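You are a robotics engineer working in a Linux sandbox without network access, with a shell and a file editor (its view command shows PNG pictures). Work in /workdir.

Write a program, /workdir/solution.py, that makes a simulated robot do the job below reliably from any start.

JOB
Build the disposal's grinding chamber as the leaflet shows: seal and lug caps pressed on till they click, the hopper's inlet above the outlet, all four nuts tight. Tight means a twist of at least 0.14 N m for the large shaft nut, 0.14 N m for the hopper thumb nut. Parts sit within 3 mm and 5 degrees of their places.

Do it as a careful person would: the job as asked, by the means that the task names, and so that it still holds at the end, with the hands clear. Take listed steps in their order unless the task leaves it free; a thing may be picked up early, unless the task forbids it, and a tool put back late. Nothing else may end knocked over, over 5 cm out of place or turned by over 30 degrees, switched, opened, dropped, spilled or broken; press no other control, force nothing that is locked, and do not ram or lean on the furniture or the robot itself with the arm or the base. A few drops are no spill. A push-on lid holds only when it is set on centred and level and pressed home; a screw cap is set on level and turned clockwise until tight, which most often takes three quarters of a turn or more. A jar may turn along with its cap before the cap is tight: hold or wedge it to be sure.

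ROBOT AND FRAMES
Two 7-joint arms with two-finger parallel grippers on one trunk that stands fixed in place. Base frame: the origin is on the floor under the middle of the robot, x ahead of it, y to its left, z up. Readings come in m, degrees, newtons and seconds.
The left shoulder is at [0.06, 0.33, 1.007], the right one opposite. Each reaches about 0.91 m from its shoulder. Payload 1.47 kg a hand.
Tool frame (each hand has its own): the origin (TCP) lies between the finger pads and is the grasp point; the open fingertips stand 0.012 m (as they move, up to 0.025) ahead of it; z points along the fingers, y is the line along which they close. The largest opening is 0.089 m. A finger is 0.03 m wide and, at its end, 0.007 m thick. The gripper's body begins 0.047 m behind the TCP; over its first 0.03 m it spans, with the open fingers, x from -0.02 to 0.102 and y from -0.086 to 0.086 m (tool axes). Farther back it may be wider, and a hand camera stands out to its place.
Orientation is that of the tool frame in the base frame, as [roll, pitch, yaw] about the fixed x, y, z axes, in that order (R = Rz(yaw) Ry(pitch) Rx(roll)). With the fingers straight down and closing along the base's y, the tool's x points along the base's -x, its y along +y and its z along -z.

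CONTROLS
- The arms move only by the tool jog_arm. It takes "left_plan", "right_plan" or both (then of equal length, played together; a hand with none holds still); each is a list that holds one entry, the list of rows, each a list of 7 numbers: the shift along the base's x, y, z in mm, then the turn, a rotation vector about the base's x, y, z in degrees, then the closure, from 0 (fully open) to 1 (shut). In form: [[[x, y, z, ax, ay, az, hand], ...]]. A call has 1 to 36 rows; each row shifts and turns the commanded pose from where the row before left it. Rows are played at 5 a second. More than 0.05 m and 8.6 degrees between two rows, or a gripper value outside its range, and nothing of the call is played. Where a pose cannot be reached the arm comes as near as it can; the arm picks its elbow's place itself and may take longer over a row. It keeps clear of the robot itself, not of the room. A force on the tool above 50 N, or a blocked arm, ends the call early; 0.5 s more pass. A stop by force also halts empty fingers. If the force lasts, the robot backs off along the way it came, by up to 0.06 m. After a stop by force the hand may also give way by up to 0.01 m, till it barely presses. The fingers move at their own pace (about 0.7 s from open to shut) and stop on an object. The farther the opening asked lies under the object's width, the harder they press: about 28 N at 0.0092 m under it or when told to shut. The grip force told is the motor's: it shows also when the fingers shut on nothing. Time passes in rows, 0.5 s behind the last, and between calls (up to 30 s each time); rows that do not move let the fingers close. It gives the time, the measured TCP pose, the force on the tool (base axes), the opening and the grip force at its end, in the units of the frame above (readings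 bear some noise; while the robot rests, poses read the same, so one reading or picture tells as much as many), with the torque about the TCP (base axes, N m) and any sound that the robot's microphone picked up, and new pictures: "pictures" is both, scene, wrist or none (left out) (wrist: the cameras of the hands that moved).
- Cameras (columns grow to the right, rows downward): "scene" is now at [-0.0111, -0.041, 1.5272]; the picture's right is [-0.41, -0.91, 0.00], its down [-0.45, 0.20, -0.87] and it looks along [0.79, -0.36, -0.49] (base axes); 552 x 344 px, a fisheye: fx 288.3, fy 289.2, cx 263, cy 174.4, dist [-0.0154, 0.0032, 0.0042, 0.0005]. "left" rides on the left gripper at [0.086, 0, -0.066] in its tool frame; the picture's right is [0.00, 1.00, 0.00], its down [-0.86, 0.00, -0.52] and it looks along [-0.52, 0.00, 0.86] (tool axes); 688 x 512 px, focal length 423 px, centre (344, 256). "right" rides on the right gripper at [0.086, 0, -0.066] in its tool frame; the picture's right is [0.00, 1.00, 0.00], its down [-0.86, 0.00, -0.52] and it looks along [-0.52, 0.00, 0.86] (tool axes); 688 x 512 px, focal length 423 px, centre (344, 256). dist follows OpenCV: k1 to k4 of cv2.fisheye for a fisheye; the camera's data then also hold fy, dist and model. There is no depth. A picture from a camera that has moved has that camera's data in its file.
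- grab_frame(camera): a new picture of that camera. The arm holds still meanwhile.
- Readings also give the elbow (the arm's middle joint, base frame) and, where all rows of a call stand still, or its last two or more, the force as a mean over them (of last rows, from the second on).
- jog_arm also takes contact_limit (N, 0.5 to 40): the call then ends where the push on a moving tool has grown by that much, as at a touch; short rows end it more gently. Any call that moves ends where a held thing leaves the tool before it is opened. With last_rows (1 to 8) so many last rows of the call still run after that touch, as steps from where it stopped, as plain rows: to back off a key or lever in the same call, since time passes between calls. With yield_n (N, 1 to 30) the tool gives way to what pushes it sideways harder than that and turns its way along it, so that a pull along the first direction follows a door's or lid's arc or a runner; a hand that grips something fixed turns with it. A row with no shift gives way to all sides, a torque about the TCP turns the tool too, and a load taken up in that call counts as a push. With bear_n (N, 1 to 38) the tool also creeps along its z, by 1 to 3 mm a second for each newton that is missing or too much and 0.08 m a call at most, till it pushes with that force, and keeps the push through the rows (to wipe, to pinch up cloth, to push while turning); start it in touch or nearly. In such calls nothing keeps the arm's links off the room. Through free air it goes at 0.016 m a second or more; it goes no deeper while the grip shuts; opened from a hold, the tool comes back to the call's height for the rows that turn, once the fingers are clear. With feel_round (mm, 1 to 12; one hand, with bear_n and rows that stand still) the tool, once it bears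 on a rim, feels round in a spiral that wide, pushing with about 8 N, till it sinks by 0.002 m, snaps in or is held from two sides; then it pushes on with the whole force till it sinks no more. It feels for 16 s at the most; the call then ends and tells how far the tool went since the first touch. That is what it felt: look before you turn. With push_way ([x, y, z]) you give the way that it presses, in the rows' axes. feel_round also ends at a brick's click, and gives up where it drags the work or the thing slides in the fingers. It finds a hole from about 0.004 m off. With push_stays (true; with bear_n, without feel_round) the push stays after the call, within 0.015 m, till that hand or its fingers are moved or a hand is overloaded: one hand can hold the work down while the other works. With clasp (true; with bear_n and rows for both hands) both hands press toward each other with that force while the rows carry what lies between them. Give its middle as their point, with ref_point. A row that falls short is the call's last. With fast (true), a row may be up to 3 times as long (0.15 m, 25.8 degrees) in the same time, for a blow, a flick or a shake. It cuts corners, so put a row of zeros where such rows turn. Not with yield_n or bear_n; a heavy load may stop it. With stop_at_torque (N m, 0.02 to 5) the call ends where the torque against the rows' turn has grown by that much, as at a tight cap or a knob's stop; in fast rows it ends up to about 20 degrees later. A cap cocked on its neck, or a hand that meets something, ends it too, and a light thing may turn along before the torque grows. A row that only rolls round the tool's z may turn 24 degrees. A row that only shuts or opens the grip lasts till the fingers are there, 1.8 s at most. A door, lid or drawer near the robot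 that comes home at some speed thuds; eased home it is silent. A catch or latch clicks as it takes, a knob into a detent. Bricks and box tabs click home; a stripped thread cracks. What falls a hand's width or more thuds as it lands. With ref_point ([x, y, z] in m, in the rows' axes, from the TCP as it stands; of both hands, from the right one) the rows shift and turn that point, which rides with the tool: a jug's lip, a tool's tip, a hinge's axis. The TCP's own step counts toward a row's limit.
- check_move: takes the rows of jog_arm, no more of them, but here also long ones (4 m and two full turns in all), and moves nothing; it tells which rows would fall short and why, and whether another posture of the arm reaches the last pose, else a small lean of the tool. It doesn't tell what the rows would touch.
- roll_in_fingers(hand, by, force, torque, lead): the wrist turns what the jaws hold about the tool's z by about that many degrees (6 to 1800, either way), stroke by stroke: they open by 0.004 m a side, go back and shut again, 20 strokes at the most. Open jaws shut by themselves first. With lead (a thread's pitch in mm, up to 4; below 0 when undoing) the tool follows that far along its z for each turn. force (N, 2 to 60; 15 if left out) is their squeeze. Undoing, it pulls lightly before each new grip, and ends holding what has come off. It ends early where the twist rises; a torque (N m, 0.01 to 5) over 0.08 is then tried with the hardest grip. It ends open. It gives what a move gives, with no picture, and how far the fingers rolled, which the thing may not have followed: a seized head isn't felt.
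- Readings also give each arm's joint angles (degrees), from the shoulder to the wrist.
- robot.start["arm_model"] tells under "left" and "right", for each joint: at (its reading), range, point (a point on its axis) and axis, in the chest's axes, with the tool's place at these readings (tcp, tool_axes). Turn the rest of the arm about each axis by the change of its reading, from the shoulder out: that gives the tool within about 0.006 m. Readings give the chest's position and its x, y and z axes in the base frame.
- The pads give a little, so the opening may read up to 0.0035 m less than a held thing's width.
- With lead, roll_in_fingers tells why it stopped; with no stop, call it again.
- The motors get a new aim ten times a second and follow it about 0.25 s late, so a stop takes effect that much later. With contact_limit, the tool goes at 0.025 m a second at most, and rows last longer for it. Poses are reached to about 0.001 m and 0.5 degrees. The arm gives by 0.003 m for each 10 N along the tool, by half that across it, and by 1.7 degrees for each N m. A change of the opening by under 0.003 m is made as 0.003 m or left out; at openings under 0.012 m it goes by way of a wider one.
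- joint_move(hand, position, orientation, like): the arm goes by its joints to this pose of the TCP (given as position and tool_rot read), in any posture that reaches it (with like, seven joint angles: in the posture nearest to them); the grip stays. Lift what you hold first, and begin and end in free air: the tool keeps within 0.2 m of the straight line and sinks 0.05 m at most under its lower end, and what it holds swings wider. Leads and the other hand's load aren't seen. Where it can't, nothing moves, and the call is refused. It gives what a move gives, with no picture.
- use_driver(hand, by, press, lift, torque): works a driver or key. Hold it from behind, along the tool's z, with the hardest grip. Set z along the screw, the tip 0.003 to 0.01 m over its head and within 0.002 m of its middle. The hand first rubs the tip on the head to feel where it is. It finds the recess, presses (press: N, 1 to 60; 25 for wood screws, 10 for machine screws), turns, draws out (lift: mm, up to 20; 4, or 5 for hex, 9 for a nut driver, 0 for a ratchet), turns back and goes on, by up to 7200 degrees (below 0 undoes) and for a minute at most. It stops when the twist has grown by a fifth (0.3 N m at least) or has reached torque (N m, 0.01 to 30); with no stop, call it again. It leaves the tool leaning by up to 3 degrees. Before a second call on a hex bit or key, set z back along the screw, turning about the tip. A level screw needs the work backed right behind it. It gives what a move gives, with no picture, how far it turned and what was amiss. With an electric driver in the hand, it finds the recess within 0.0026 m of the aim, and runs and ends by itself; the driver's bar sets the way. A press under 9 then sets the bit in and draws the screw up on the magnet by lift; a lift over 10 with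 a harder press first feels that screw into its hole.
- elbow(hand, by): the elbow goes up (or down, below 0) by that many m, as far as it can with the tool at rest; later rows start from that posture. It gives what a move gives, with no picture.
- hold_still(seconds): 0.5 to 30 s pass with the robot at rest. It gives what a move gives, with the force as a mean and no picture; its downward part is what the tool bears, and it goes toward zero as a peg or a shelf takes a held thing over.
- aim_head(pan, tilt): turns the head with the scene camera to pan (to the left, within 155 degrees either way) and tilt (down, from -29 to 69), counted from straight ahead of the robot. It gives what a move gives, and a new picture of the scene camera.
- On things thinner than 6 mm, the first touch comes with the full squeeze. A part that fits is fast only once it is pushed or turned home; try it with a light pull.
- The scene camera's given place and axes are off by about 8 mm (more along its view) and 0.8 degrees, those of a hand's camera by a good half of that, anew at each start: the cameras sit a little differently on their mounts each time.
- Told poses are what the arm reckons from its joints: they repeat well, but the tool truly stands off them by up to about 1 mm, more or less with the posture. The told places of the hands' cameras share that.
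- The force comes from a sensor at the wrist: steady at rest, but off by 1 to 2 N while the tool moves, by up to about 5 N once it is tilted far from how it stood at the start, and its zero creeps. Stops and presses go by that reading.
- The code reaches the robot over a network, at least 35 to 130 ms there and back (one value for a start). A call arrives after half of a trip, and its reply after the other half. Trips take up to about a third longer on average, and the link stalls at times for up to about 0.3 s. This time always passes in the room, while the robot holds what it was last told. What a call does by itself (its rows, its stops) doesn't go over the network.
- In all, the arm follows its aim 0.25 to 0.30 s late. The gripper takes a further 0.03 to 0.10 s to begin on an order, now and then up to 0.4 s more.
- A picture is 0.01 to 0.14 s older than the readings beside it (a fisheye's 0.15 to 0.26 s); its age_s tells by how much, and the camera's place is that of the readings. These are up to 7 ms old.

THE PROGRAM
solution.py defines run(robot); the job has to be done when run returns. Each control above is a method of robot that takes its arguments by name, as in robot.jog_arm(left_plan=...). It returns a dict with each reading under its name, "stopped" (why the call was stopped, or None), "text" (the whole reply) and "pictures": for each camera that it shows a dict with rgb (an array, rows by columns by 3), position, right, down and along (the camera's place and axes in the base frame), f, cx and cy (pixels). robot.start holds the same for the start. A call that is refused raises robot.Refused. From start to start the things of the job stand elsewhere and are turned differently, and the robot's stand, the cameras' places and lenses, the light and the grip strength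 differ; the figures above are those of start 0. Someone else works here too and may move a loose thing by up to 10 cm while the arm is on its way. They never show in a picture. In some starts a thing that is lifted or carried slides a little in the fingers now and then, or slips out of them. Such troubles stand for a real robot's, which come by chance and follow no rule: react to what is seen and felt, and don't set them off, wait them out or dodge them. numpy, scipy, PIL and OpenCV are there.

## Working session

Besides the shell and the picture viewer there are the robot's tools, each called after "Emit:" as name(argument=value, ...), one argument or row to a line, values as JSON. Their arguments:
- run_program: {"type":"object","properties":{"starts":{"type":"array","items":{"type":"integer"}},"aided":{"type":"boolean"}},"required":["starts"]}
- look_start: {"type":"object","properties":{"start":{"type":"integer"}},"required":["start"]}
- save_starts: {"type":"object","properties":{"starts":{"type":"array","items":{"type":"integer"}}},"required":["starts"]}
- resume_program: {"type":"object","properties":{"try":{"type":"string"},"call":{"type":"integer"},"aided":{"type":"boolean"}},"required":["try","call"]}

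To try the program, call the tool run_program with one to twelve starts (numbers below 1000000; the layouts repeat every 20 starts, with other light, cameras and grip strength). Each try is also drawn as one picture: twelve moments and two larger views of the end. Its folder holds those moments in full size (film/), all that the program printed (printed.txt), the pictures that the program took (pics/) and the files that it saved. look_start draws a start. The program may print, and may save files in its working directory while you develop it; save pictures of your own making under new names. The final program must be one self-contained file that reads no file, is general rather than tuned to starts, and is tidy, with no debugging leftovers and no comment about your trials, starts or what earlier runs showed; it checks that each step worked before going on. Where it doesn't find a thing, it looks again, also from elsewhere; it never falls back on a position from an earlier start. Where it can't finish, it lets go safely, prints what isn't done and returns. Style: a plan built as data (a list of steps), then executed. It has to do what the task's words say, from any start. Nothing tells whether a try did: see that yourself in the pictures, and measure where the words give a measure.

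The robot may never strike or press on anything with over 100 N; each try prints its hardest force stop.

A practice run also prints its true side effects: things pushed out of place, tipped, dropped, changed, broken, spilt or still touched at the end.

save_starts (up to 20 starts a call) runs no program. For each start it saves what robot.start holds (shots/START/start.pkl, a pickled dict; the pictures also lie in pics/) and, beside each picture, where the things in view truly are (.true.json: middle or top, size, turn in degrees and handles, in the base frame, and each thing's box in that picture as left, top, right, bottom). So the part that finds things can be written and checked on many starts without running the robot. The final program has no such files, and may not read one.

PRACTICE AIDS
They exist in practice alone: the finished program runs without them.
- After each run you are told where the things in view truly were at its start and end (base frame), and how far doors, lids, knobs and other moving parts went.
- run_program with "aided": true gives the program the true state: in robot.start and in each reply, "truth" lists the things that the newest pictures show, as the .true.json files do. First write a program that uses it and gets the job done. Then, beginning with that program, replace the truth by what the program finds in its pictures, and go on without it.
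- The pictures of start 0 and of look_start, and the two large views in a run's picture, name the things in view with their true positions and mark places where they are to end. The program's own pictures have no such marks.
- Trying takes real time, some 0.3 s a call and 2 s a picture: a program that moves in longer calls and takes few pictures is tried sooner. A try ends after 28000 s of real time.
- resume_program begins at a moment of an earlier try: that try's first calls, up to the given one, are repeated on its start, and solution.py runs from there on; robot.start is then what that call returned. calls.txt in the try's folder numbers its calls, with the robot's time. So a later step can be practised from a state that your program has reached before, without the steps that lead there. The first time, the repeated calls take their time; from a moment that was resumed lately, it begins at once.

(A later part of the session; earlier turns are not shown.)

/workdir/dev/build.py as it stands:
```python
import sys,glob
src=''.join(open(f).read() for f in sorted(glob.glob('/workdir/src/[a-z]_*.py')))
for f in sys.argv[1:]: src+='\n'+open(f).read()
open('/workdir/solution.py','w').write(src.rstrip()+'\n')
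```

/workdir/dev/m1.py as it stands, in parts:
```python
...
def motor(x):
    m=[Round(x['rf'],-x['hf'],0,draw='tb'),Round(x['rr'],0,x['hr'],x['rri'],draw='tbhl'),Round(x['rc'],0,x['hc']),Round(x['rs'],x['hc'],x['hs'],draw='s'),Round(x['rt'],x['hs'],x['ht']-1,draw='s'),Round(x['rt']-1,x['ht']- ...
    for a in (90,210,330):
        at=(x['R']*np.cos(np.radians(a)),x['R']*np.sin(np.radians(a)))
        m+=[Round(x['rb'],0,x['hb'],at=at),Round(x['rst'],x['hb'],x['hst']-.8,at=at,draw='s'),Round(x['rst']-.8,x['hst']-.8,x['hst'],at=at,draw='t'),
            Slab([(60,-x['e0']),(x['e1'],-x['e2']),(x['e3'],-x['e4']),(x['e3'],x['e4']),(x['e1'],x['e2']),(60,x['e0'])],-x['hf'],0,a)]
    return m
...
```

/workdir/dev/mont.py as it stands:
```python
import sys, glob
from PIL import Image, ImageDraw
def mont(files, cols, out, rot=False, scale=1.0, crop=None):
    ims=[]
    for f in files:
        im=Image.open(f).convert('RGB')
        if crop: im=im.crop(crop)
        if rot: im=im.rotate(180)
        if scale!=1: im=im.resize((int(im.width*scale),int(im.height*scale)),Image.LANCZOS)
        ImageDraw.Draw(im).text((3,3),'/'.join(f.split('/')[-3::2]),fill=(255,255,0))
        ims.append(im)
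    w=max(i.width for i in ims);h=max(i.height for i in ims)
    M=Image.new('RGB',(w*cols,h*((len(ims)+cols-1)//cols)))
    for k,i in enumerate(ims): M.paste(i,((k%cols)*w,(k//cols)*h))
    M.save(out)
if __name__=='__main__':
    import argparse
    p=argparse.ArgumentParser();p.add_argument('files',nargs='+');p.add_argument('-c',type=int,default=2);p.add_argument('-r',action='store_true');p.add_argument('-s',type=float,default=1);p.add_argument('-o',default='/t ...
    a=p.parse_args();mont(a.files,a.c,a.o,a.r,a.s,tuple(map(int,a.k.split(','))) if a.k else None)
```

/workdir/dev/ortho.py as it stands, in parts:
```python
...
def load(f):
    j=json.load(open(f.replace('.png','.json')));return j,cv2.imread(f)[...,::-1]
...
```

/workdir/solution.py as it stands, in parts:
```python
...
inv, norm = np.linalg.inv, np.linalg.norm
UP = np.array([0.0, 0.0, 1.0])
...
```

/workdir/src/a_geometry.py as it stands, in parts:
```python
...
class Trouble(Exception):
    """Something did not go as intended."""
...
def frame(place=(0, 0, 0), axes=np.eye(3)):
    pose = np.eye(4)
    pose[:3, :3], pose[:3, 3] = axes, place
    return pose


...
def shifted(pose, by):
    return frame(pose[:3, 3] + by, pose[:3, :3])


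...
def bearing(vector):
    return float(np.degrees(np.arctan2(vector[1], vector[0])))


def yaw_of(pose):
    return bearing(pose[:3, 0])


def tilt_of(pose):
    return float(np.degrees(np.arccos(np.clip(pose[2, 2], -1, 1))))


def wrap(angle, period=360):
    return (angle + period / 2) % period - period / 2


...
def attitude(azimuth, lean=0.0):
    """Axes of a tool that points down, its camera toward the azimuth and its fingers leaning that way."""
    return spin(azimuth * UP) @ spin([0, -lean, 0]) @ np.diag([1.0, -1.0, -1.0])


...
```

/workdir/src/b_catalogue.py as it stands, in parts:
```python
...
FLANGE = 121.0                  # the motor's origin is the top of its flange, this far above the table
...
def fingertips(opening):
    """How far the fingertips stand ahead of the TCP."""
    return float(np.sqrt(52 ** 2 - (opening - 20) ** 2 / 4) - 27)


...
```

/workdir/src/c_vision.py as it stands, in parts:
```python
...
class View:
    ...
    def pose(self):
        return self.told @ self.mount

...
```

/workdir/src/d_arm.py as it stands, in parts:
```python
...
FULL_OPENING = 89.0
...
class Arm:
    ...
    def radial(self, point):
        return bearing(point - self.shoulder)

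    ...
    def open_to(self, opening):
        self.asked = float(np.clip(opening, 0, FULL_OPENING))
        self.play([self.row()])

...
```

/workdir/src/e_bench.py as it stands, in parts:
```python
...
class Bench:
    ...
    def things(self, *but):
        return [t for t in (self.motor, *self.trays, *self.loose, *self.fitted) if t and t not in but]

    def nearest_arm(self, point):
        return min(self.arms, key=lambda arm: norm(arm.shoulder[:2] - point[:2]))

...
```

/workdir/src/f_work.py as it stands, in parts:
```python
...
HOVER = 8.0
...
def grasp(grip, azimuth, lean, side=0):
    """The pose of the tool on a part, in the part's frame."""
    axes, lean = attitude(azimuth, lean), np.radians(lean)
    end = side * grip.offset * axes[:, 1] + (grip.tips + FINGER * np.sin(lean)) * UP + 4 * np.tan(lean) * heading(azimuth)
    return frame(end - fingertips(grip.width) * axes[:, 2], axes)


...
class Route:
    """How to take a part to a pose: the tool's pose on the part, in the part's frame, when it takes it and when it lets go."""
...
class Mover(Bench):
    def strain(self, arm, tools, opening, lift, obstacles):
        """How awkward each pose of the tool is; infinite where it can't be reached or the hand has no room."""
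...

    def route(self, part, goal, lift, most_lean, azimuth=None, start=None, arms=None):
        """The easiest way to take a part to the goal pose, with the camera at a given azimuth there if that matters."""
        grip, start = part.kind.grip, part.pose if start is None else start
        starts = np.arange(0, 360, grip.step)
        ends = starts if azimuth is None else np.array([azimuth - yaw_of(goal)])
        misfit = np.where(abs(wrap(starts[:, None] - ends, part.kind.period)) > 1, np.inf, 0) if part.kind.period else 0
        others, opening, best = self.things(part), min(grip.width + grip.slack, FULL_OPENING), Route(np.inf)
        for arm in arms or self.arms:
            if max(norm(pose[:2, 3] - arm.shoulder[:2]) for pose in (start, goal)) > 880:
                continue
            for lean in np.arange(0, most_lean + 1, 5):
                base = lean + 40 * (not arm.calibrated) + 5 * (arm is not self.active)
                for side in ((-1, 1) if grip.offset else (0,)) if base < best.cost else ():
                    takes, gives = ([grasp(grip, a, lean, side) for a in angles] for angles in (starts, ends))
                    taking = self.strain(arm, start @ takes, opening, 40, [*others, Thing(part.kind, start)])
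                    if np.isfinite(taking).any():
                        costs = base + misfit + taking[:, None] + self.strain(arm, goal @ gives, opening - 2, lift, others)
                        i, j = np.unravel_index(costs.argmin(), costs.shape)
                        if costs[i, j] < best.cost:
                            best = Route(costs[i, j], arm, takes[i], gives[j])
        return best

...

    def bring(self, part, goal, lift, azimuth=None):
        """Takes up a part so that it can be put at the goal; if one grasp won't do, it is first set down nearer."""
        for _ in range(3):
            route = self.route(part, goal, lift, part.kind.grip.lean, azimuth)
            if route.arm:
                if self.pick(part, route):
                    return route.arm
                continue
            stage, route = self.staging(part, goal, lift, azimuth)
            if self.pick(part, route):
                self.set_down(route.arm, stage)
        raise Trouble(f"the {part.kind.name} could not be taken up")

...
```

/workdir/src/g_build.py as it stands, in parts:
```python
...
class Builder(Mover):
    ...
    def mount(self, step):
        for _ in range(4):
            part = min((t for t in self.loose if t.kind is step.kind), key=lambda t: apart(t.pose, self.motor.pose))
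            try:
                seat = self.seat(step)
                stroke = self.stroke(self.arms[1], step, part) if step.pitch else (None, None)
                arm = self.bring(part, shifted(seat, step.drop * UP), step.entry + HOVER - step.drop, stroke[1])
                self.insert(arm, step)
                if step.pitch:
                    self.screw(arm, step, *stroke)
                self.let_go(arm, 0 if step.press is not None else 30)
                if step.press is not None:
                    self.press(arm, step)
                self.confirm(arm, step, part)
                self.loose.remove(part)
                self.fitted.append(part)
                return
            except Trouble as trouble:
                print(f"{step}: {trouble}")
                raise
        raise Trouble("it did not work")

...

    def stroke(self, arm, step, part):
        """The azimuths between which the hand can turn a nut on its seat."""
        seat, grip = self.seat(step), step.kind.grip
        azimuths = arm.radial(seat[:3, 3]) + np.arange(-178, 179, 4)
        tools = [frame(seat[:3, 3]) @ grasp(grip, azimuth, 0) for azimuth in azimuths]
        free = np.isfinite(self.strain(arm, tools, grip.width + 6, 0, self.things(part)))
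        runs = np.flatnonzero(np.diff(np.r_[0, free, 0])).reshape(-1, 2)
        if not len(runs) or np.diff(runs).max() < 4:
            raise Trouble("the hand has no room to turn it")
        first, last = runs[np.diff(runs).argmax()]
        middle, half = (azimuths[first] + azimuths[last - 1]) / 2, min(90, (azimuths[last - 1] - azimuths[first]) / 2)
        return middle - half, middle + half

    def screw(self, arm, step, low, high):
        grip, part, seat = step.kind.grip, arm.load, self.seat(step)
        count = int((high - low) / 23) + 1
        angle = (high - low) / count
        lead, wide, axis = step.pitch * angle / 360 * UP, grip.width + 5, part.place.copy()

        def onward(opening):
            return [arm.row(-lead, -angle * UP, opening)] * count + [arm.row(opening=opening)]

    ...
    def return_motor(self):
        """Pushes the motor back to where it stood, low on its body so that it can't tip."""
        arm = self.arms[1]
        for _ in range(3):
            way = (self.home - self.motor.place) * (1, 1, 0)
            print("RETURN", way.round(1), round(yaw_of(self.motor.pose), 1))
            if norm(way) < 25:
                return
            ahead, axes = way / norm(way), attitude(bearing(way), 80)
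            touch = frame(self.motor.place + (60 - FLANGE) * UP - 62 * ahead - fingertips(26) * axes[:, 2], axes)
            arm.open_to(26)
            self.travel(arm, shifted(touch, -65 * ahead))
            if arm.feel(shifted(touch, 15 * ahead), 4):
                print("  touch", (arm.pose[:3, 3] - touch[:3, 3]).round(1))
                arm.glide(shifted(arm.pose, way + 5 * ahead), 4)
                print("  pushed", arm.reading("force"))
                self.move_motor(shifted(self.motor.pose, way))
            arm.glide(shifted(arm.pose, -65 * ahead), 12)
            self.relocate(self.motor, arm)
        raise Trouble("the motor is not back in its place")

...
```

```bash
cd /workdir && python3 - <<'EOF'
import re
f='src/f_work.py';s=open(f).read()
s=s.replace('''    def route(self, part, goal, lift, most_lean, azimuth=None, start=None, arms=None):
        """The easiest way to take a part to the goal pose, with the camera at a given azimuth there if that matters."""
        grip, start = part.kind.grip, part.pose if start is None else start
        starts = np.arange(0, 360, grip.step)
        ends = starts if azimuth is None else np.array([azimuth - yaw_of(goal)])
        misfit = np.where(abs(wrap(starts[:, None] - ends, part.kind.period)) > 1, np.inf, 0) if part.kind.period else 0
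        others, opening, best = self.things(part), min(grip.width + grip.slack, FULL_OPENING), Route(np.inf)
        for arm in arms or self.arms:
            if max(norm(pose[:2, 3] - arm.shoulder[:2]) for pose in (start, goal)) > 880:
                continue
            for lean in np.arange(0, most_lean + 1, 5):
                base = lean + 40 * (not arm.calibrated) + 5 * (arm is not self.active)
''','''    def route(self, part, goal, lift, most_lean, facing=None, start=None):
        """The easiest way to take a part to the goal pose. `facing` names the arms that may, and their azimuths there."""
        grip, start = part.kind.grip, part.pose if start is None else start
        starts = np.arange(0, 360, grip.step)
        others, opening, best = self.things(part), min(grip.width + grip.slack, FULL_OPENING), Route(np.inf)
        for arm in facing or self.arms:
            if max(norm(pose[:2, 3] - arm.shoulder[:2]) for pose in (start, goal)) > 880:
                continue
            ends = np.array([facing[arm] - yaw_of(goal)]) if facing else starts
            misfit = np.where(abs(wrap(starts[:, None] - ends, part.kind.period)) > 1, np.inf, 0) if part.kind.period else 0
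            for lean in np.arange(0, most_lean + 1, 5):
                base = lean + 40 * (not arm.calibrated) + 20 * (arm is not self.nearest_arm(start[:3, 3]))
''')
s=s.replace('lift, azimuth=None):','lift, facing=None):').replace('grip.lean, azimuth','grip.lean, facing').replace('lift, azimuth)','lift, facing)')
open(f,'w').write(s)
f='src/g_build.py';s=open(f).read()
s=s.replace('''                stroke = self.stroke(self.arms[1], step, part) if step.pitch else (None, None)
                arm = self.bring(part, shifted(seat, step.drop * UP), step.entry + HOVER - step.drop, stroke[1])
''','''                strokes = self.strokes(step, part) if step.pitch else {}
                facing = {arm: stroke[1] for arm, stroke in strokes.items()}
                arm = self.bring(part, shifted(seat, step.drop * UP), step.entry + HOVER - step.drop, facing)
''').replace('self.screw(arm, step, *stroke)','self.screw(arm, step, *strokes[arm])')
a=s.index('    def stroke(self');b=s.index('    def screw(')
s=s[:a]+'''    def strokes(self, step, part):
        """For each arm that can turn a nut on its seat, the azimuths between which it can."""
        seat, grip, strokes = self.seat(step), step.kind.grip, {}
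        for arm in self.arms:
            azimuths = arm.radial(seat[:3, 3]) + np.arange(-178, 179, 4)
            tools = [frame(seat[:3, 3]) @ grasp(grip, azimuth, 0) for azimuth in azimuths]
            free = np.isfinite(self.strain(arm, tools, grip.width + grip.slack - 2, step.entry + HOVER, self.things(part)))
            runs = np.flatnonzero(np.diff(np.r_[0, free, 0])).reshape(-1, 2)
            if len(runs) and np.diff(runs).max() > 4:
                first, last = runs[np.diff(runs).argmax()]
                middle, half = (azimuths[first] + azimuths[last - 1]) / 2, min(90, (azimuths[last - 1] - azimuths[first]) / 2)
                strokes[arm] = middle - half, middle + half
        if not strokes:
            raise Trouble("no hand has room to turn it")
        return strokes

'''+s[b:]
open(f,'w').write(s)
EOF
cd dev && (python3 mock.py 0 1 2 3 4 5 6 7 8 9 > /tmp/ma.txt 2>&1 & python3 mock.py 10 11 12 13 14 15 16 17 18 19 > /tmp/mb.txt 2>&1; wait); cat /tmp/ma.txt /tmp/mb.txt | sed 's/   CLOSE GLIDE[^;]*;//g' | cut -c1-700
```

```text
== 0 DRAW [-40.   4.   0.] 8.0; seal:r0/0 spacer:r0/0 flywheel:r10/13 nut:r0/1 ~180 lug:r0/2  lug:r0/3 cap:r0/1  cap:r0/1 ring:r0/1 gasket:l0/6 hopper:l15/21 nut:r0/7 ~72 nut:r0/2 ~68 nut:r0/5 ~56 RETURN [39.8 -3.6  0. ] -97.0; RETURN [0. 0. 0.] -97.0; 7 s

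== 1 seal:r0/0 spacer:r0/0 flywheel:r0/1 nut:r0/1 ~180 lug:r0/2  lug:r0/2 cap:r0/1 cap:r0/1 ring:r0/1 gasket:l0/5 hopper:l0/6 nut:r0/7 ~72 nut:r0/2 ~68 nut:r0/6 ~48 RETURN [0. 0. 0.] -93.0; 7 s

== 2 DRAW [-86. -51.  -0.] 8.0; seal:r0/0 spacer:r0/0 flywheel:r5/8 nut:r0/1 ~180 lug:r0/2  lug:r0/2 cap:r0/1 cap:r0/1 ring:r0/1 gasket:l0/5 hopper:l5/11 nut:r0/1 ~68 nut:r0/4 ~68 nut:r0/7 ~56 RETURN [86.2 50.8  0. ] -89.0; RETURN [-0. -0.  0.] -89.0; 7 s

== 3 DRAW [-68. -15.   0.] 8.0; seal:r0/0 spacer:r0/0 flywheel:r10/13 nut:r0/1 ~180 lug:r0/2  lug:r0/2 cap:r0/1  cap:r0/1  ring:r0/1 gasket:l0/5 hopper:l10/16 nut:r0/4 ~72 nut:r0/7 ~72 nut:r0/3 ~52 RETURN [68.4 14.9  0. ] -95.0;    LOW SWING right 19 [ 556.34 -158.12 1043.91] [0.46103911766091327, -0.11498536535442898, 1.0615894840636753];    UNREACHABLE right [ 461.04 -114.99  804.33] [ 21.  62.  20. 145.  22. -92.  -7.];    UNREACHABLE right [539.21 -97.97 804.33] [ 17.  60.  20. 132.  17. -92. -14.];    UNREACHABLE right [548.98 -95.84 804.33] [ 16.  60.  20. 131.  16. -92. -14.]; RETURN [0. 0. 0.] -95.0; 7 s

== 4 DRAW [-44.  -9.   0.] 8.0; seal:r0/0 spacer:r0/0 flywheel:r15/19 nut:r0/1 ~180 lug:r0/3  lug:r0/3 cap:r0/1 cap:r0/1  ring:r10/13 gasket:l0/5 hopper:l15/21 hopper:l10/19 nut:r0/7 ~36 nut:r0/7 ~72 nut:r0/2 ~68 RETURN [44.1  9.   0. ] 103.0;    UNREACHABLE right [ 481.94 -115.18  804.33] [ 19.  61.  20. 142.  20. -92.  -9.];    UNREACHABLE right [560.31 -99.09 804.33] [ 15.  60.  20. 129.  16. -92. -15.];    UNREACHABLE right [ 545.61 -102.11  804.33] [ 16.  60.  20. 132.  17. -92. -14.]; RETURN [-0.  0.  0.] 103.0; 13 s

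== 5 seal:r0/0 spacer:r0/0 flywheel:r10/11 nut:r0/2 ~180 lug:r0/2  lug:r0/2 cap:r0/0 cap:r0/0  ring:r0/1 gasket:l0/5 hopper:l20/36 nut:r0/6 ~72 nut:r0/8 ~24 nut:r0/1 ~68 RETURN [0. 0. 0.] -8.0; 6 s

== 6 seal:r0/0 spacer:r0/0 flywheel:r0/1 nut:r0/1 ~180 lug:r0/2  lug:r0/2 cap:r0/0  cap:r0/0  ring:r0/1 gasket:r0/5 hopper:r10/21 nut:r0/7 ~72 nut:r0/7 ~24 nut:r0/4 ~72 RETURN [0. 0. 0.] -54.0; 5 s

== 7 seal:r0/0 spacer:r0/0 flywheel:r10/16 nut:r0/1 ~180 lug:r0/2  lug:r0/2 cap:r0/0 cap:r0/0 ring:r0/1 gasket:l0/6 hopper:l20/37 nut:r0/4 ~72 nut:r0/5 ~40 nut:r0/7 ~72 RETURN [0. 0. 0.] 9.0; 5 s

== 8 seal:r0/0 spacer:r0/0 flywheel:r0/1 nut:r0/1 ~180 lug:r0/2  lug:r0/2 cap:r0/1  cap:r0/1 ring:r0/1 gasket:l0/5 hopper:l0/6 nut:r0/0 ~68 nut:r0/9 ~72 nut:r0/6 ~44 RETURN [0. 0. 0.] -92.0; 5 s

== 9 DRAW [-113.  -19.    0.] 8.0; seal:r0/0 spacer:r0/0 flywheel:r20/24 nut:r0/1 ~180 lug:r0/3  lug:r0/3 cap:r0/1 cap:r0/1 ring:r0/2 gasket:l0/6 hopper:l15/21 nut:r0/3 ~72 nut:r0/3 ~68 nut:r0/3 ~68 RETURN [113.4  19.3   0. ] -85.0;    LOW SWING right 12 [ 579.26 -209.82 1043.91] [0.46875639384722445, -0.15189288666393094, 1.0615894840636753];    UNREACHABLE right [ 468.76 -151.89  804.33] [ 15.  63.  20. 147.  18. -92.  -8.];    UNREACHABLE right [ 547.62 -138.46  804.33] [ 11.  60.  20. 134.  14. -92. -14.]; RETURN [0. 0. 0.] -85.0; 5 s

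== 10 DRAW [-73. -15.   0.] 8.0; seal:r0/0 spacer:r0/0 flywheel:r5/8 nut:r0/2 ~180 lug:r0/5  lug:r0/2 cap:r0/1 cap:r0/1 ring:r0/1 gasket:l0/5 hopper:l10/16 nut:r0/4 ~72 nut:r0/7 ~72 nut:r0/3 ~52 RETURN [73.4 15.2  0. ] -96.0;    LOW SWING right 18 [ 558.99 -165.48 1043.91] [0.464676639889165, -0.12176500835829353, 1.0615894840636753];    UNREACHABLE right [ 464.68 -121.77  804.33] [ 20.  62.  20. 145.  21. -92.  -8.];    UNREACHABLE right [ 543.02 -105.55  804.33] [ 15.  60.  20. 132.  16. -92. -14.];    UNREACHABLE right [ 557.7  -102.51  804.33] [ 15.  60.  20. 130.  16. -92. -15.]; RETURN [0. 0. 0.] -96.0; 8 s

== 11 DRAW [-64. -12.   0.] 8.0; seal:r0/0 spacer:r0/0 flywheel:r5/6 nut:r0/2 ~180 lug:r0/2  lug:r0/2 cap:r0/0 cap:r0/0  ring:r0/1 gasket:l0/5 hopper:l0/5 nut:r0/3 ~72 nut:r0/7 ~72 nut:r0/5 ~32 RETURN [63.8 12.2  0. ] -107.0; RETURN [ 0. -0.  0.] -107.0; 7 s

== 12 DRAW [-49. -10.   0.] 8.0; seal:r0/0 spacer:r0/0 flywheel:r15/19 nut:r0/2 ~180 lug:r0/3  lug:r0/2 cap:r0/1  cap:r0/0 ring:r0/2 gasket:l0/5 hopper:l20/34 nut:r0/8 ~72 nut:r0/8 ~32 nut:r0/4 ~72 RETURN [49.   9.9  0. ] -12.0;    UNREACHABLE right [ 489.13 -119.3   804.33] [ 18.  61.  20. 141.  19. -92. -10.];    UNREACHABLE right [ 557.75 -105.46  804.33] [ 15.  60.  20. 130.  16. -92. -14.];  RETURN [0. 0. 0.] -12.0; 8 s

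== 13 DRAW [-103.  -19.    0.] 8.0; seal:r0/0 spacer:r0/0 flywheel:r15/21 nut:r0/1 ~180 lug:r0/2  lug:r0/2 cap:r0/0  cap:r0/0 ring:r0/3 gasket:l0/5 hopper:l15/29 nut:r0/6 ~72 nut:r0/8 ~40 nut:r0/1 ~68 RETURN [103.3  18.7   0. ] 17.0; RETURN [0. 0. 0.] 17.0; 9 s

== 14 DRAW [-140.   -9.    0.] 8.0; seal:r0/0 spacer:r0/0 flywheel:r0/1 nut:r0/1 ~180 lug:r0/9  lug:r0/1 cap:r0/0 cap:r0/0 ring:r0/1 gasket:l0/5 hopper:l5/12 nut:r0/6 ~72 nut:r0/2 ~68 nut:r0/11 ~72 RETURN [139.7   9.5   0. ] -167.0; RETURN [ 0. -0.  0.] -167.0; 6 s

== 15 DRAW [-60.  -7.   0.] 8.0; seal:r0/0 spacer:r0/0 flywheel:r0/0 nut:r0/1 ~180 lug:r0/2  lug:r0/2 cap:r0/0 cap:r0/0 ring:r0/1 gasket:l0/5 hopper:l10/23 nut:r0/8 ~72 nut:r0/7 ~32 nut:r0/4 ~72 RETURN [59.6  7.1  0. ] 8.0; RETURN [0. 0. 0.] 8.0; 7 s

== 16 seal:r0/0 spacer:r0/0 flywheel:r0/1 nut:r0/1 ~180 lug:r0/2  lug:r0/2 
```

```bash
cd /workdir && tail -c 1500 /tmp/mb.txt | sed 's/   CLOSE GLIDE[^;]*;//g'; cd dev; python3 -c "
from lib import *
s=pickle.load(open('/workdir/shots/0/start.pkl','rb'))
print(s['arm_model']['right']['range'],s['arm_model']['left']['range'])
"; cat pp.sh; ls ../runs | tail -5
```

```text
9.   9.9  0. ] -12.0;    UNREACHABLE right [ 489.13 -119.3   804.33] [ 18.  61.  20. 141.  19. -92. -10.];    UNREACHABLE right [ 557.75 -105.46  804.33] [ 15.  60.  20. 130.  16. -92. -14.];  RETURN [0. 0. 0.] -12.0; 8 s

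== 13 DRAW [-103.  -19.    0.] 8.0; seal:r0/0 spacer:r0/0 flywheel:r15/21 nut:r0/1 ~180 lug:r0/2  lug:r0/2 cap:r0/0  cap:r0/0 ring:r0/3 gasket:l0/5 hopper:l15/29 nut:r0/6 ~72 nut:r0/8 ~40 nut:r0/1 ~68 RETURN [103.3  18.7   0. ] 17.0; RETURN [0. 0. 0.] 17.0; 9 s

== 14 DRAW [-140.   -9.    0.] 8.0; seal:r0/0 spacer:r0/0 flywheel:r0/1 nut:r0/1 ~180 lug:r0/9  lug:r0/1 cap:r0/0 cap:r0/0 ring:r0/1 gasket:l0/5 hopper:l5/12 nut:r0/6 ~72 nut:r0/2 ~68 nut:r0/11 ~72 RETURN [139.7   9.5   0. ] -167.0; RETURN [ 0. -0.  0.] -167.0; 6 s

== 15 DRAW [-60.  -7.   0.] 8.0; seal:r0/0 spacer:r0/0 flywheel:r0/0 nut:r0/1 ~180 lug:r0/2  lug:r0/2 cap:r0/0 cap:r0/0 ring:r0/1 gasket:l0/5 hopper:l10/23 nut:r0/8 ~72 nut:r0/7 ~32 nut:r0/4 ~72 RETURN [59.6  7.1  0. ] 8.0; RETURN [0. 0. 0.] 8.0; 7 s

== 16 seal:r0/0 spacer:r0/0 flywheel:r0/1 nut:r0/1 ~180 lug:r0/2  lug:r0/2 [[-175.0, 175.0], [-116.0, 118.0], [-175.0, 175.0], [-3.0, 181.0], [-175.0, 175.0], [-95.0, 178.0], [-175.0, 175.0]] [[-175.0, 175.0], [-116.0, 118.0], [-175.0, 175.0], [-3.0, 181.0], [-175.0, 175.0], [-95.0, 178.0], [-175.0, 175.0]]
sed -e "s/'hardest press of base, trunk or arm so far: [0-9]* N',\? \?//; s/'stops so far: [0-9]*',\? \?//; s/stopped in row \([0-9]*\) ([a-z]* hand)/STOP\1/; s/; the commanded pose.*\[/ [/" runs/$1/printed.txt | cut -c1-230
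015_start13
015_start6
015_start8
016_start13
016_start6
```

```bash
cd /workdir && python3 - <<'EOF'
f='src/g_build.py';s=open(f).read()
a=s.index('            ahead, axes = way / norm(way)');b=s.index('            arm.open_to(26)')
s=s[:a]+'''            ahead = way / norm(way)
            point = self.motor.place + (55 - FLANGE) * UP - 62 * ahead
            tools = [frame(point - fingertips(26) * axes[:, 2], axes) for axes in (attitude(bearing(way), lean) for lean in range(55, 86, 5))]
            costs = sum(self.strain(arm, [shifted(tool, -back * ahead) for tool in tools], 26, 0, self.things()) for back in (8, 65))
            if not np.isfinite(costs).any():
                break
            touch = tools[costs.argmin()]
            print("   lean", 180 - tilt_of(touch), costs.round())
'''+s[b:]
open(f,'w').write(s)
EOF
cd dev; python3 mock.py 16 17 18 19 3 4 9 12 14 2>&1 | sed 's/   CLOSE GLIDE[^;]*;//g' | cut -c1-700; echo rc $?; free -m
```

```text
== 16 seal:r0/0 spacer:r0/0 flywheel:r0/1 nut:r0/1 ~180 lug:r0/2  lug:r0/2 
rc 0
               total        used        free      shared  buff/cache   available
Mem:            3984         311        3620          13         271        3672
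Swap:              0           0           0
```

```bash
cd /workdir/dev; python3 -X faulthandler -u mock.py 16 2>&1 | cut -c1-1200 | tail -30; echo ${PIPESTATUS[0]}
```

```text
== 16 seal:r0/0 spacer:r0/0 flywheel:r0/1 nut:r0/1 ~180 lug:r0/2    CLOSE GLIDE right 3 [426.43 -41.33 966.81] [426.43 -41.33 933.48]; lug:r0/2 
1
```

```bash
cd /workdir/dev; sed -i 's/^    except Trouble as e: P(.TROUBLE.,step,e)/&\n    except Exception: import traceback; P(traceback.format_exc())/' mock.py; python3 -u mock.py 16 2>&1 | cut -c1-300 | tail -30
```

```text
== 16 seal:r0/0 spacer:r0/0 flywheel:r0/1 nut:r0/1 ~180 lug:r0/2    CLOSE GLIDE right 3 [426.43 -41.33 966.81] [426.43 -41.33 933.48]; lug:r0/2 Traceback (most recent call last):
  File "/workdir/dev/mock.py", line 65, in <module>
    for step in PLAN[3:]: step.do(b)
                          ~~~~~~~^^^
  File "solution.py", line 1057, in do
  File "solution.py", line 1083, in mount
ValueError: min() iterable argument is empty

2 s
```

```bash
cd /workdir/dev; python3 mock.py 17 18 19 3 4 9 12 14 2>&1 | sed 's/   CLOSE GLIDE[^;]*;//g' | cut -c1-700; cd ..; python3 dev/build.py
```

```text
== 17 DRAW [-87. -24.   0.] 8.0; seal:r0/0 spacer:r0/0 flywheel:r15/20 nut:r0/1 ~180 lug:r0/3  lug:r0/3 cap:r0/1 cap:r0/1  ring:r5/8 gasket:l0/5 hopper:l20/26 hopper:l5/15 nut:r0/8 ~60 nut:r0/6 ~72 nut:r0/7 ~72 RETURN [86.9 23.5  0. ] 86.0;    lean 65.0 [inf inf  7. inf inf inf inf]; RETURN [0. 0. 0.] 86.0; 13 s

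== 18 DRAW [-35.  -4.   0.] 8.0; seal:r0/0 spacer:r0/0 flywheel:r5/9 nut:r0/1 ~180 lug:r0/4  lug:r0/3 cap:r0/1 cap:r0/1 ring:r0/1 gasket:l0/6 hopper:l15/22 nut:r0/2 ~68 nut:r0/3 ~68 nut:r0/4 ~64 RETURN [34.8  4.1  0. ] -90.0;    lean 64.99999999999997 [inf inf  7. inf inf inf inf]; RETURN [0. 0. 0.] -90.0; 7 s

== 19 DRAW [-15.   1.   0.] 8.0; seal:r0/0 spacer:r0/0 flywheel:r0/2 nut:r0/1 ~180 lug:r0/3  lug:r0/3 cap:r0/1  cap:r0/1  ring:r0/1 gasket:l0/5 hopper:l15/22 nut:r0/5 ~72 nut:r0/4 ~68 nut:r0/9 ~72 RETURN [14.9 -1.5  0. ] -77.0; 7 s

== 3 DRAW [-68. -15.   0.] 8.0; seal:r0/0 spacer:r0/0 flywheel:r10/13 nut:r0/1 ~180 lug:r0/2  lug:r0/2 cap:r0/1  cap:r0/1  ring:r0/1 gasket:l0/5 hopper:l10/16 nut:r0/4 ~72 nut:r0/7 ~72 nut:r0/3 ~52 RETURN [68.4 14.9  0. ] -95.0;    lean 64.99999999999997 [inf inf  7. inf inf inf inf]; RETURN [0. 0. 0.] -95.0; 6 s

== 4 DRAW [-44.  -9.   0.] 8.0; seal:r0/0 spacer:r0/0 flywheel:r15/19 nut:r0/1 ~180 lug:r0/3  lug:r0/3 cap:r0/1 cap:r0/1  ring:r10/13 gasket:l0/5 hopper:l15/21 hopper:l10/19 nut:r0/7 ~36 nut:r0/7 ~72 nut:r0/2 ~68 RETURN [44.1  9.   0. ] 103.0;    lean 70.0 [inf inf 15.  4. inf inf inf]; RETURN [-0.  0.  0.] 103.0; 13 s

== 9 DRAW [-113.  -19.    0.] 8.0; seal:r0/0 spacer:r0/0 flywheel:r20/24 nut:r0/1 ~180 lug:r0/3  lug:r0/3 cap:r0/1 cap:r0/1 ring:r0/2 gasket:l0/6 hopper:l15/21 nut:r0/3 ~72 nut:r0/3 ~68 nut:r0/3 ~68 RETURN [113.4  19.3   0. ] -85.0;    lean 65.0 [inf inf  7. inf inf inf inf]; RETURN [0. 0. 0.] -85.0; 6 s

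== 12 DRAW [-49. -10.   0.] 8.0; seal:r0/0 spacer:r0/0 flywheel:r15/19 nut:r0/2 ~180 lug:r0/3  lug:r0/2 cap:r0/1  cap:r0/0 ring:r0/2 gasket:l0/5 hopper:l20/34 nut:r0/8 ~72 nut:r0/8 ~32 nut:r0/4 ~72 RETURN [49.   9.9  0. ] -12.0;    lean 70.0 [inf inf  7.  4. inf inf inf];  RETURN [0. 0. 0.] -12.0; 8 s

== 14 DRAW [-140.   -9.    0.] 8.0; seal:r0/0 spacer:r0/0 flywheel:r0/1 nut:r0/1 ~180 lug:r0/9  lug:r0/1 cap:r0/0 cap:r0/0 ring:r0/1 gasket:l0/5 hopper:l5/12 nut:r0/6 ~72 nut:r0/2 ~68 nut:r0/11 ~72 RETURN [139.7   9.5   0. ] -167.0;    lean 75.0 [inf inf 21. 18. 16. inf inf]; RETURN [ 0. -0.  0.] -167.0; 5 s
```

Emit:
run_program(
  starts=[1,3],
  aided=true,
)

```text
start 1: the program ran to its end; ended at 77 s after 49 calls; force stops 0; side effects: none; picture: runs/017_start1/film.png
truly, at the start (base frame, m): compact disposal motor middle [0.447, -0.023, 0.825], turned -93.0 degrees; shaft spacer middle [0.288, -0.281, 0.749], turned -90.0 degrees; flywheel middle [0.506, -0.374, 0.754], turned -90.0 degrees; swivel lug middle [0.347, -0.229, 0.748], turned -90.0 degrees; swivel lug middle [0.346, -0.285, 0.748], turned -90.0 degrees; grind ring middle [0.503, -0.252, 0.762], turned -90.0 degrees; body gasket middle [0.375, 0.305, 0.756], turned -92.0 degrees; hopper middle [0.525, 0.247, 0.796], turned -92.0 degrees; shaft seal middle [0.289, -0.225, 0.748], turned -90.0 degrees; large shaft nut middle [0.288, -0.337, 0.75], turned -90.0 degrees; lug cap middle [0.346, -0.338, 0.749], turned -90.0 degrees; lug cap middle [0.346, -0.394, 0.749], turned -90.0 degrees; hopper thumb nut middle [0.288, -0.393, 0.75], turned -90.0 degrees; hopper thumb nut middle [0.404, -0.282, 0.75], turned -90.0 degrees; hopper thumb nut middle [0.404, -0.338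, 0.75], turned -90.0 degrees; flywheel tray middle [0.406, -0.31, 0.745], turned -90.0 degrees
truly, at the end (base frame, m): compact disposal motor middle [0.447, -0.023, 0.825], turned -93.0 degrees; shaft spacer middle [0.288, -0.281, 0.749], turned -90.0 degrees; flywheel middle [0.506, -0.374, 0.754], turned -90.0 degrees; swivel lug middle [0.347, -0.229, 0.748], turned -90.0 degrees; swivel lug middle [0.346, -0.285, 0.748], turned -90.0 degrees; grind ring middle [0.503, -0.252, 0.762], turned -90.0 degrees; body gasket middle [0.375, 0.305, 0.756], turned -92.0 degrees; hopper middle [0.525, 0.247, 0.796], turned -92.0 degrees; shaft seal middle [0.289, -0.225, 0.748], turned -90.0 degrees; large shaft nut middle [0.288, -0.337, 0.75], turned -90.0 degrees; lug cap middle [0.346, -0.338, 0.749], turned -90.0 degrees; lug cap middle [0.346, -0.394, 0.749], turned -90.0 degrees; hopper thumb nut middle [0.288, -0.393, 0.75], turned -90.0 degrees; hopper thumb nut middle [0.404, -0.282, 0.75], turned -90.0 degrees; hopper thumb nut middle [0.404, -0.338, 0.75], turned -90.0 degrees; hopper tray middle [0.463, 0.267, 0.746], turned -92.0 degrees
CAL right [2.36 0.55 6.61] [-0.27  0.01 -0.05] [444.92 -23.16 860.54] -93.39 0.88
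Stopped while finding the hopper tray: the left arm can't get there.
Not done: finding the hopper tray; drawing the motor within reach; fitting a shaft seal; fitting a shaft spacer; fitting a flywheel; fitting a shaft nut; fitting a swivel lug; fitting a swivel lug; fitting a lug cap; fitting a lug cap; fitting a grind ring; fitting a body gasket; fitting a hopper; fitting a thumb nut; fitting a thumb nut; fitting a thumb nut; pushing the motor back to its place; clearing the hands.

start 3: the program ran to its end; ended at 541 s after 232 calls; force stops 0; side effects: none; picture: runs/017_start3/film.png
truly, at the start (base frame, m): compact disposal motor middle [0.679, -0.068, 0.825], turned -95.0 degrees; shaft spacer middle [0.573, -0.329, 0.749], turned -88.0 degrees; flywheel middle [0.794, -0.414, 0.754], turned -88.0 degrees; swivel lug middle [0.629, -0.275, 0.748], turned -88.0 degrees; swivel lug middle [0.631, -0.33, 0.748], turned -88.0 degrees; grind ring middle [0.786, -0.292, 0.762], turned -88.0 degrees; body gasket middle [0.642, 0.255, 0.756], turned -96.0 degrees; hopper middle [0.788, 0.187, 0.796], turned -96.0 degrees; shaft seal middle [0.571, -0.273, 0.748], turned -88.0 degrees; large shaft nut middle [0.575, -0.385, 0.75], turned -88.0 degrees; lug cap middle [0.633, -0.383, 0.749], turned -88.0 degrees; lug cap middle [0.635, -0.439, 0.749], turned -88.0 degrees; hopper thumb nut middle [0.577, -0.441, 0.75], turned -88.0 degrees; hopper thumb nut middle [0.689, -0.325, 0.75], turned -88.0 degrees; hopper thumb nut middle [0.691, -0.381, 0.75], turned -88.0 degrees; flywheel tray middle [0.692, -0.353, 0.745], turned -88.0 degrees
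truly, at the end (base frame, m): compact disposal motor middle [0.614, -0.084, 0.825], turned -95.0 degrees; flywheel middle [0.612, -0.084, 0.89], turned -101.0 degrees; grind ring middle [0.786, -0.292, 0.762], turned -88.0 degrees; body gasket middle [0.642, 0.255, 0.756], turned -96.0 degrees; hopper middle [0.788, 0.187, 0.796], turned -96.0 degrees; large shaft nut middle [0.567, -0.035, 0.873], turned -139.0 degrees; flywheel tray middle [0.692, -0.353, 0.745], turned -88.0 degrees; hopper tray middle [0.728, 0.211, 0.746], turned -96.0 degrees
 pose is now the measured one']
  CONFIRM [ 0.12 -0.11  0.63] -5.0 0.87
PICK shaft nut right cost 1.9 lean 0 az 0 272.7
  spot [ 0.16 -0.61  0.01] 0.0 0.63
  spot [ 0.67  0.08 -0.  ] 0.0 0.62
  grip 26.1 27.8 [-0.2  0.3  0.3] [-0.2  0.1  0.1]
  firm [-0.36 -0.54 -0.06] [ 0.  -0.1  0. ] 0.61  slid [-3.1  -0.29 -2.38] [ 1.  -1.3  0. ] 0.64
  firm [ 0.21  0.73 -0.26] [-0.  -0.1  0. ] 0.45  slid [-4.39  0.92 -4.3 ] [ 0.6 -0.4  0. ] 0.71
  track motor [-0.03 -0.11 -0.2 ] 0.03 0.73
  down [ 0.15 -0.44  6.56] [0.  0.2 0.6]
[360 0.010 z7.5 w21.9 F[-0.  0. -0.] J80][540 0.010 z7.9 w21.9 F[0. 0. 0.] J80][720 0.010 z7.9 w21.9 F[0. 0. 0.] J80][900 0.010 z7.2 w21.9 F[ 0. -0. -0.] J80][1080 0.010 z5.7 w21.9 F[ 0. -0. -0.] J80][1260 0.010 z6.6 w21.9 F[-0.  0.  0.] J80][1440 0.010 z4.5 w21.9 F[0. 0. 0.] J80][1620 0.000 z4.6 w21.9 F[-0.  0.  0.] J80][1800 0.010 z4.1 w21.9 F[-0.  0.  0.] J80][1980 0.010 z3.3 w21.9 F[-0.  0.  0.] J79][2160 0.000 z2.6 w21.9 F[-0.  0.  0.] J80][2340 0.010 z1.8 w21.9 F[-0.  0. -0.] J80][2520 0.010 z1.8 w21.9 F[-0.  0. -0.] J80][2700 0.000 z2.0 w21.9 F[-0. -0.  0.] J80][2880 0.000 z2.2 w21.9 F[-0. -0.  0.] J80][3060 0.010 z2.6 w21.9 F[0. 0. 0.] J80][3240 0.000 z1.6 w21.9 F[ 0. -0. -0.] J80][3420 0.010 z2.2 w21.9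 F[-0. -0.  0.] J80][3600 0.000 z1.8 w21.9 F[ 0. -0. -0.] J79][3780 0.000 z2.1 w21.9 F[0. 0. 0.] J80][3960 0.010 z1.9 w21.9 F[-0. -0. -0.] J80][4140 0.000 z1.6 w21.9 F[0. 0. 0.] J80][4320 0.000 z2.4 w21.9 F[-0.  0.  0.] J80][4500 0.010 z1.7 w21.9 F[ 0.  0. -0.] J80][4680 0.000 z2.2 w21.9 F[-0. -0.  0.] J79][4860 0.010 z1.8 w21.9 F[ 0. -0.  0.] J80][5040 0.000 z1.8 w21.9 F[ 0. -0. -0.] J80][5220 0.010 z2.3 w21.9 F[-0.  0. -0.] J80][5400 0.010 z2.5 w21.9 F[ 0. -0. -0.] J80][5580 0.000 z1.8 w21.9 F[-0.  0.  0.] J80][5760 0.010 z1.8 w21.9 F[-0. -0. -0.] J80][5940 0.000 z2.3 w21.9 F[-0.  0.  0.] J80][6120 0.010 z1.9 w21.9 F[0. 0. 0.] J80][6300 0.000 z1.8 w21.9 F[ 0.  0. -0.] J80][6480 0.010 z1.9 w21.9 F[-0.  0.  0.] J80][6660 0.010 z2.5 w21.9 F[ 0.  0. -0.] J80][6840 0.000 z2.0 w21.9 F[-0.  0.  0.] J80][7020 0.010 z1.9 w21.9 F[-0.  0.  0.] J80]fitting a shaft nut: the nut does not get tight
Stopped while fitting a shaft nut: the nut does not get tight.
Not done: fitting a shaft nut; fitting a swivel lug; fitting a swivel lug; fitting a lug cap; fitting a lug cap; fitting a grind ring; fitting a body gasket; fitting a hopper; fitting a thumb nut; fitting a thumb nut; fitting a thumb nut; pushing the motor back to its place; clearing the hands.
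```

```bash
cd /workdir; cut -c1-260 runs/017_start3/printed.txt | head -60; ls runs/017_start3/pics | tr '\n' ' '; tail -8 runs/017_start1/calls.txt | cut -c1-250
```

```text
CAL right [-1.87  5.63 -0.71] [ 0.04 -0.46  0.17] [677.51 -69.1  860.66] -94.78 0.82
CAL left [-0.08  1.06 -2.53] [ 0.02 -0.26  0.36] [641.95 256.94 753.66] -0.0 0.79
DRAW [-68. -15.   0.] 7.999999276598146
  track motor [ 0.01 -0.21 -0.09] -0.03 0.74
  pulled [10.7  1.6  0.2] 12.3
  motor [-65.4 -16.    0.6] -95.6
PICK shaft seal right cost 0.5 lean 0 az 0 132.4
  spot [-0.16 -0.4   0.64] 0.0 0.96
  spot [ 0.09  0.1  -0.  ] 0.0 0.95
  grip 33.9 3.6 [ 0.  -0.2  0.3] [-0.2 -0.4 -0.4]
  firm [ 0.56  0.43 -0.44] [ 0.2 -0.1 -0. ] 0.55  slid [-3.76 -0.35 -4.92] [ 0.4  2.6 -0. ] 0.74
  firm [-0.27  0.17 -0.05] [-0.   0.1  0. ] 0.74  slid [-0.89  0.02 -0.75] [-0.6  0.6  0. ] 0.79
  track motor [-0.4   0.33 -0.78] -0.0 0.81
  down [-0.66 -0.42 13.89] [-0.4 -0.2 -0.3]
  felt [-2.17 -0.63 -4.83] [0.2 0.1 1. ] ['chest axes: [[1.0, 0.0, 0.0], [0.0, 1.0, 0.0], [0.0, 0.0, 1.0]]', 'head pan, tilt: [-4.9, 55.4]', 'stopped in row 3 (right hand): it sank and bears again, or is held from two sides; the commanded pose is now the measu
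  press True [ 1.6  1.3 -0.1] [-5.8 -3.4 23.2]
  CONFIRM [ 0.09 -0.23 -0.16] -0.0 0.93
PICK shaft spacer right cost 0.2 lean 0 az 15 191.2
  spot [ 0.17 -0.33 -0.14] 0.0 0.94
  spot [-0.36 -0.01 -0.  ] -0.0 0.81
  grip 25.2 27.8 [-0.3  0.1  0.1] [-0.2 -0.4  0.1]
  firm [ 0.17 -0.12 -0.42] [-0.1 -0.2 -0. ] 0.68  slid [-0.93 -0.23 -1.61] [ 0.3  0.8 -0. ] 0.75
  firm [-0.24 -0.42 -0.13] [-0.1  0.1 -0. ] 0.68  slid [-1.44 -0.48 -1.26] [-0.3  2.7  0. ] 0.7
  track motor [ 0.22 -0.02  0.16] -0.03 0.77
  down [ 0.5   0.13 26.5 ] [-0.3 -0.5  0.1]
  felt [-0.08 -0.37 -0.2 ] [-0.2  0.3  0.9] ['chest axes: [[1.0, 0.0, 0.0], [0.0, 1.0, 0.0], [0.0, 0.0, 1.0]]', 'head pan, tilt: [-4.9, 55.4]', 'stopped in row 3 (right hand): it sank and bears again, or is held from two sides; the commanded pose is now the me
  CONFIRM [-0.16 -0.41 -0.14] -0.0 0.7
PICK flywheel right cost 13.4 lean 10 az -59 228.6
  spot [-0.45  0.81  2.37] 0.4 0.74
  spot [ 0.14  0.07 -0.9 ] 0.0 0.87
  grip 27.3 27.5 [0.8 0.4 0. ] [-0.6  0.3 -0.8]
  firm [-0.27 -0.12 -0.31] [-0.1  0.8 -0.5] 0.82  slid [-0.3  -0.12 -0.38] [-0.1  0.9 -0.5] 0.84
  firm [ 0.07 -0.23  0.12] [-0.2 -0.  -0. ] 0.82  slid [ 0.07 -0.24  0.15] [-0.2 -0.  -0. ] 0.82
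  track motor [-0.    0.21 -0.01] 0.01 0.85
  down [0.42 0.44 2.46] [-0.1 -0.8 -2.9]
  felt [-0.34  0.43  0.34] [ 0.4  0.2 -1.7] ['chest axes: [[1.0, 0.0, 0.0], [0.0, 1.0, 0.0], [0.0, 0.0, 1.0]]', 'head pan, tilt: [-4.9, 55.4]', 'stopped in row 3 (right hand): it sank and bears again, or is held from two sides; the commanded pose is now the me
  CONFIRM [ 0.12 -0.11  0.63] -5.0 0.87
PICK shaft nut right cost 1.9 lean 0 az 0 272.7
  spot [ 0.16 -0.61  0.01] 0.0 0.63
  spot [ 0.67  0.08 -0.  ] 0.0 0.62
  grip 26.1 27.8 [-0.2  0.3  0.3] [-0.2  0.1  0.1]
  firm [-0.36 -0.54 -0.06] [ 0.  -0.1  0. ] 0.61  slid [-3.1  -0.29 -2.38] [ 1.  -1.3  0. ] 0.64
  firm [ 0.21  0.73 -0.26] [-0.  -0.1  0. ] 0.45  slid [-4.39  0.92 -4.3 ] [ 0.6 -0.4  0. ] 0.71
  track motor [-0.03 -0.11 -0.2 ] 0.03 0.73
  down [ 0.15 -0.44  6.56] [0.  0.2 0.6]
[360 0.010 z7.5 w21.9 F[-0.  0. -0.] J80][540 0.010 z7.9 w21.9 F[0. 0. 0.] J80][720 0.010 z7.9 w21.9 F[0. 0. 0.] J80][900 0.010 z7.2 w21.9 F[ 0. -0. -0.] J80][1080 0.010 z5.7 w21.9 F[ 0. -0. -0.] J80][1260 0.010 z6.6 w21.9 F[-0.  0.  0.] J80][1440 0.010 z4.5 w
Stopped while fitting a shaft nut: the nut does not get tight.
Not done: fitting a shaft nut; fitting a swivel lug; fitting a swivel lug; fitting a lug cap; fitting a lug cap; fitting a grind ring; fitting a body gasket; fitting a hopper; fitting a thumb nut; fitting a thumb nut; fitting a thumb nut; pushing the motor bac
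000_left.json 000_left.png 000_right.json 000_right.png 000_scene.json 000_scene.png 005_right.json 005_right.png 009_right.json 009_right.png 012_right.json 012_right.png 016_right.json 016_right.png 020_right.json 020_right.png 023_right.json 023_right.png 027_right.json 027_right.png 030_right.json 030_right.png 034_right.json 034_right.png 037_right.json 037_right.png 042_left.json 042_left.png 046_left.json 046_left.png 051_left.json 051_left.png 057_left.json 057_left.png 063_left.json 063_left.png 069_left.json 069_left.png 075_left.json 075_left.png 081_left.json 081_left.png 090_right.json 090_right.png 101_right.json 101_right.png 106_right.json 106_right.png 111_right.json 111_right.png 117_right.json 117_right.png 123_right.json 123_right.png 139_right.json 139_right.png 145_right.json 145_right.png 149_right.json 149_right.png 156_right.json 156_right.png 162_right.json 162_right.png 170_right.json 170_right.png 175_right.json 175_right.png 179_right.json 179_right.png 186_right.json 186_right.png 192_right.json 192_right.png 201_right.json 201_right.png 206_right.json 206_right.png 211_right.json 211_right.png 217_right.json 217_right.png 223_right.json 223_right.png 42 68.7 s jog_arm
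43 69.8 s hold_still
44 69.9 s grab_frame
45 71.4 s jog_arm
46 74.5 s joint_move
47 76.0 s jog_arm
48 77.1 s hold_still
49 77.2 s grab_frame
```

```bash
cd /workdir; P=runs/017_start3/pics; python3 dev/mont.py $P/111_right.png $P/117_right.png $P/123_right.png $P/206_right.png $P/211_right.png $P/217_right.png $P/223_right.png $P/156_right.png $P/192_right.png -c 3 -s 0.8
```

```text
(no output)
```

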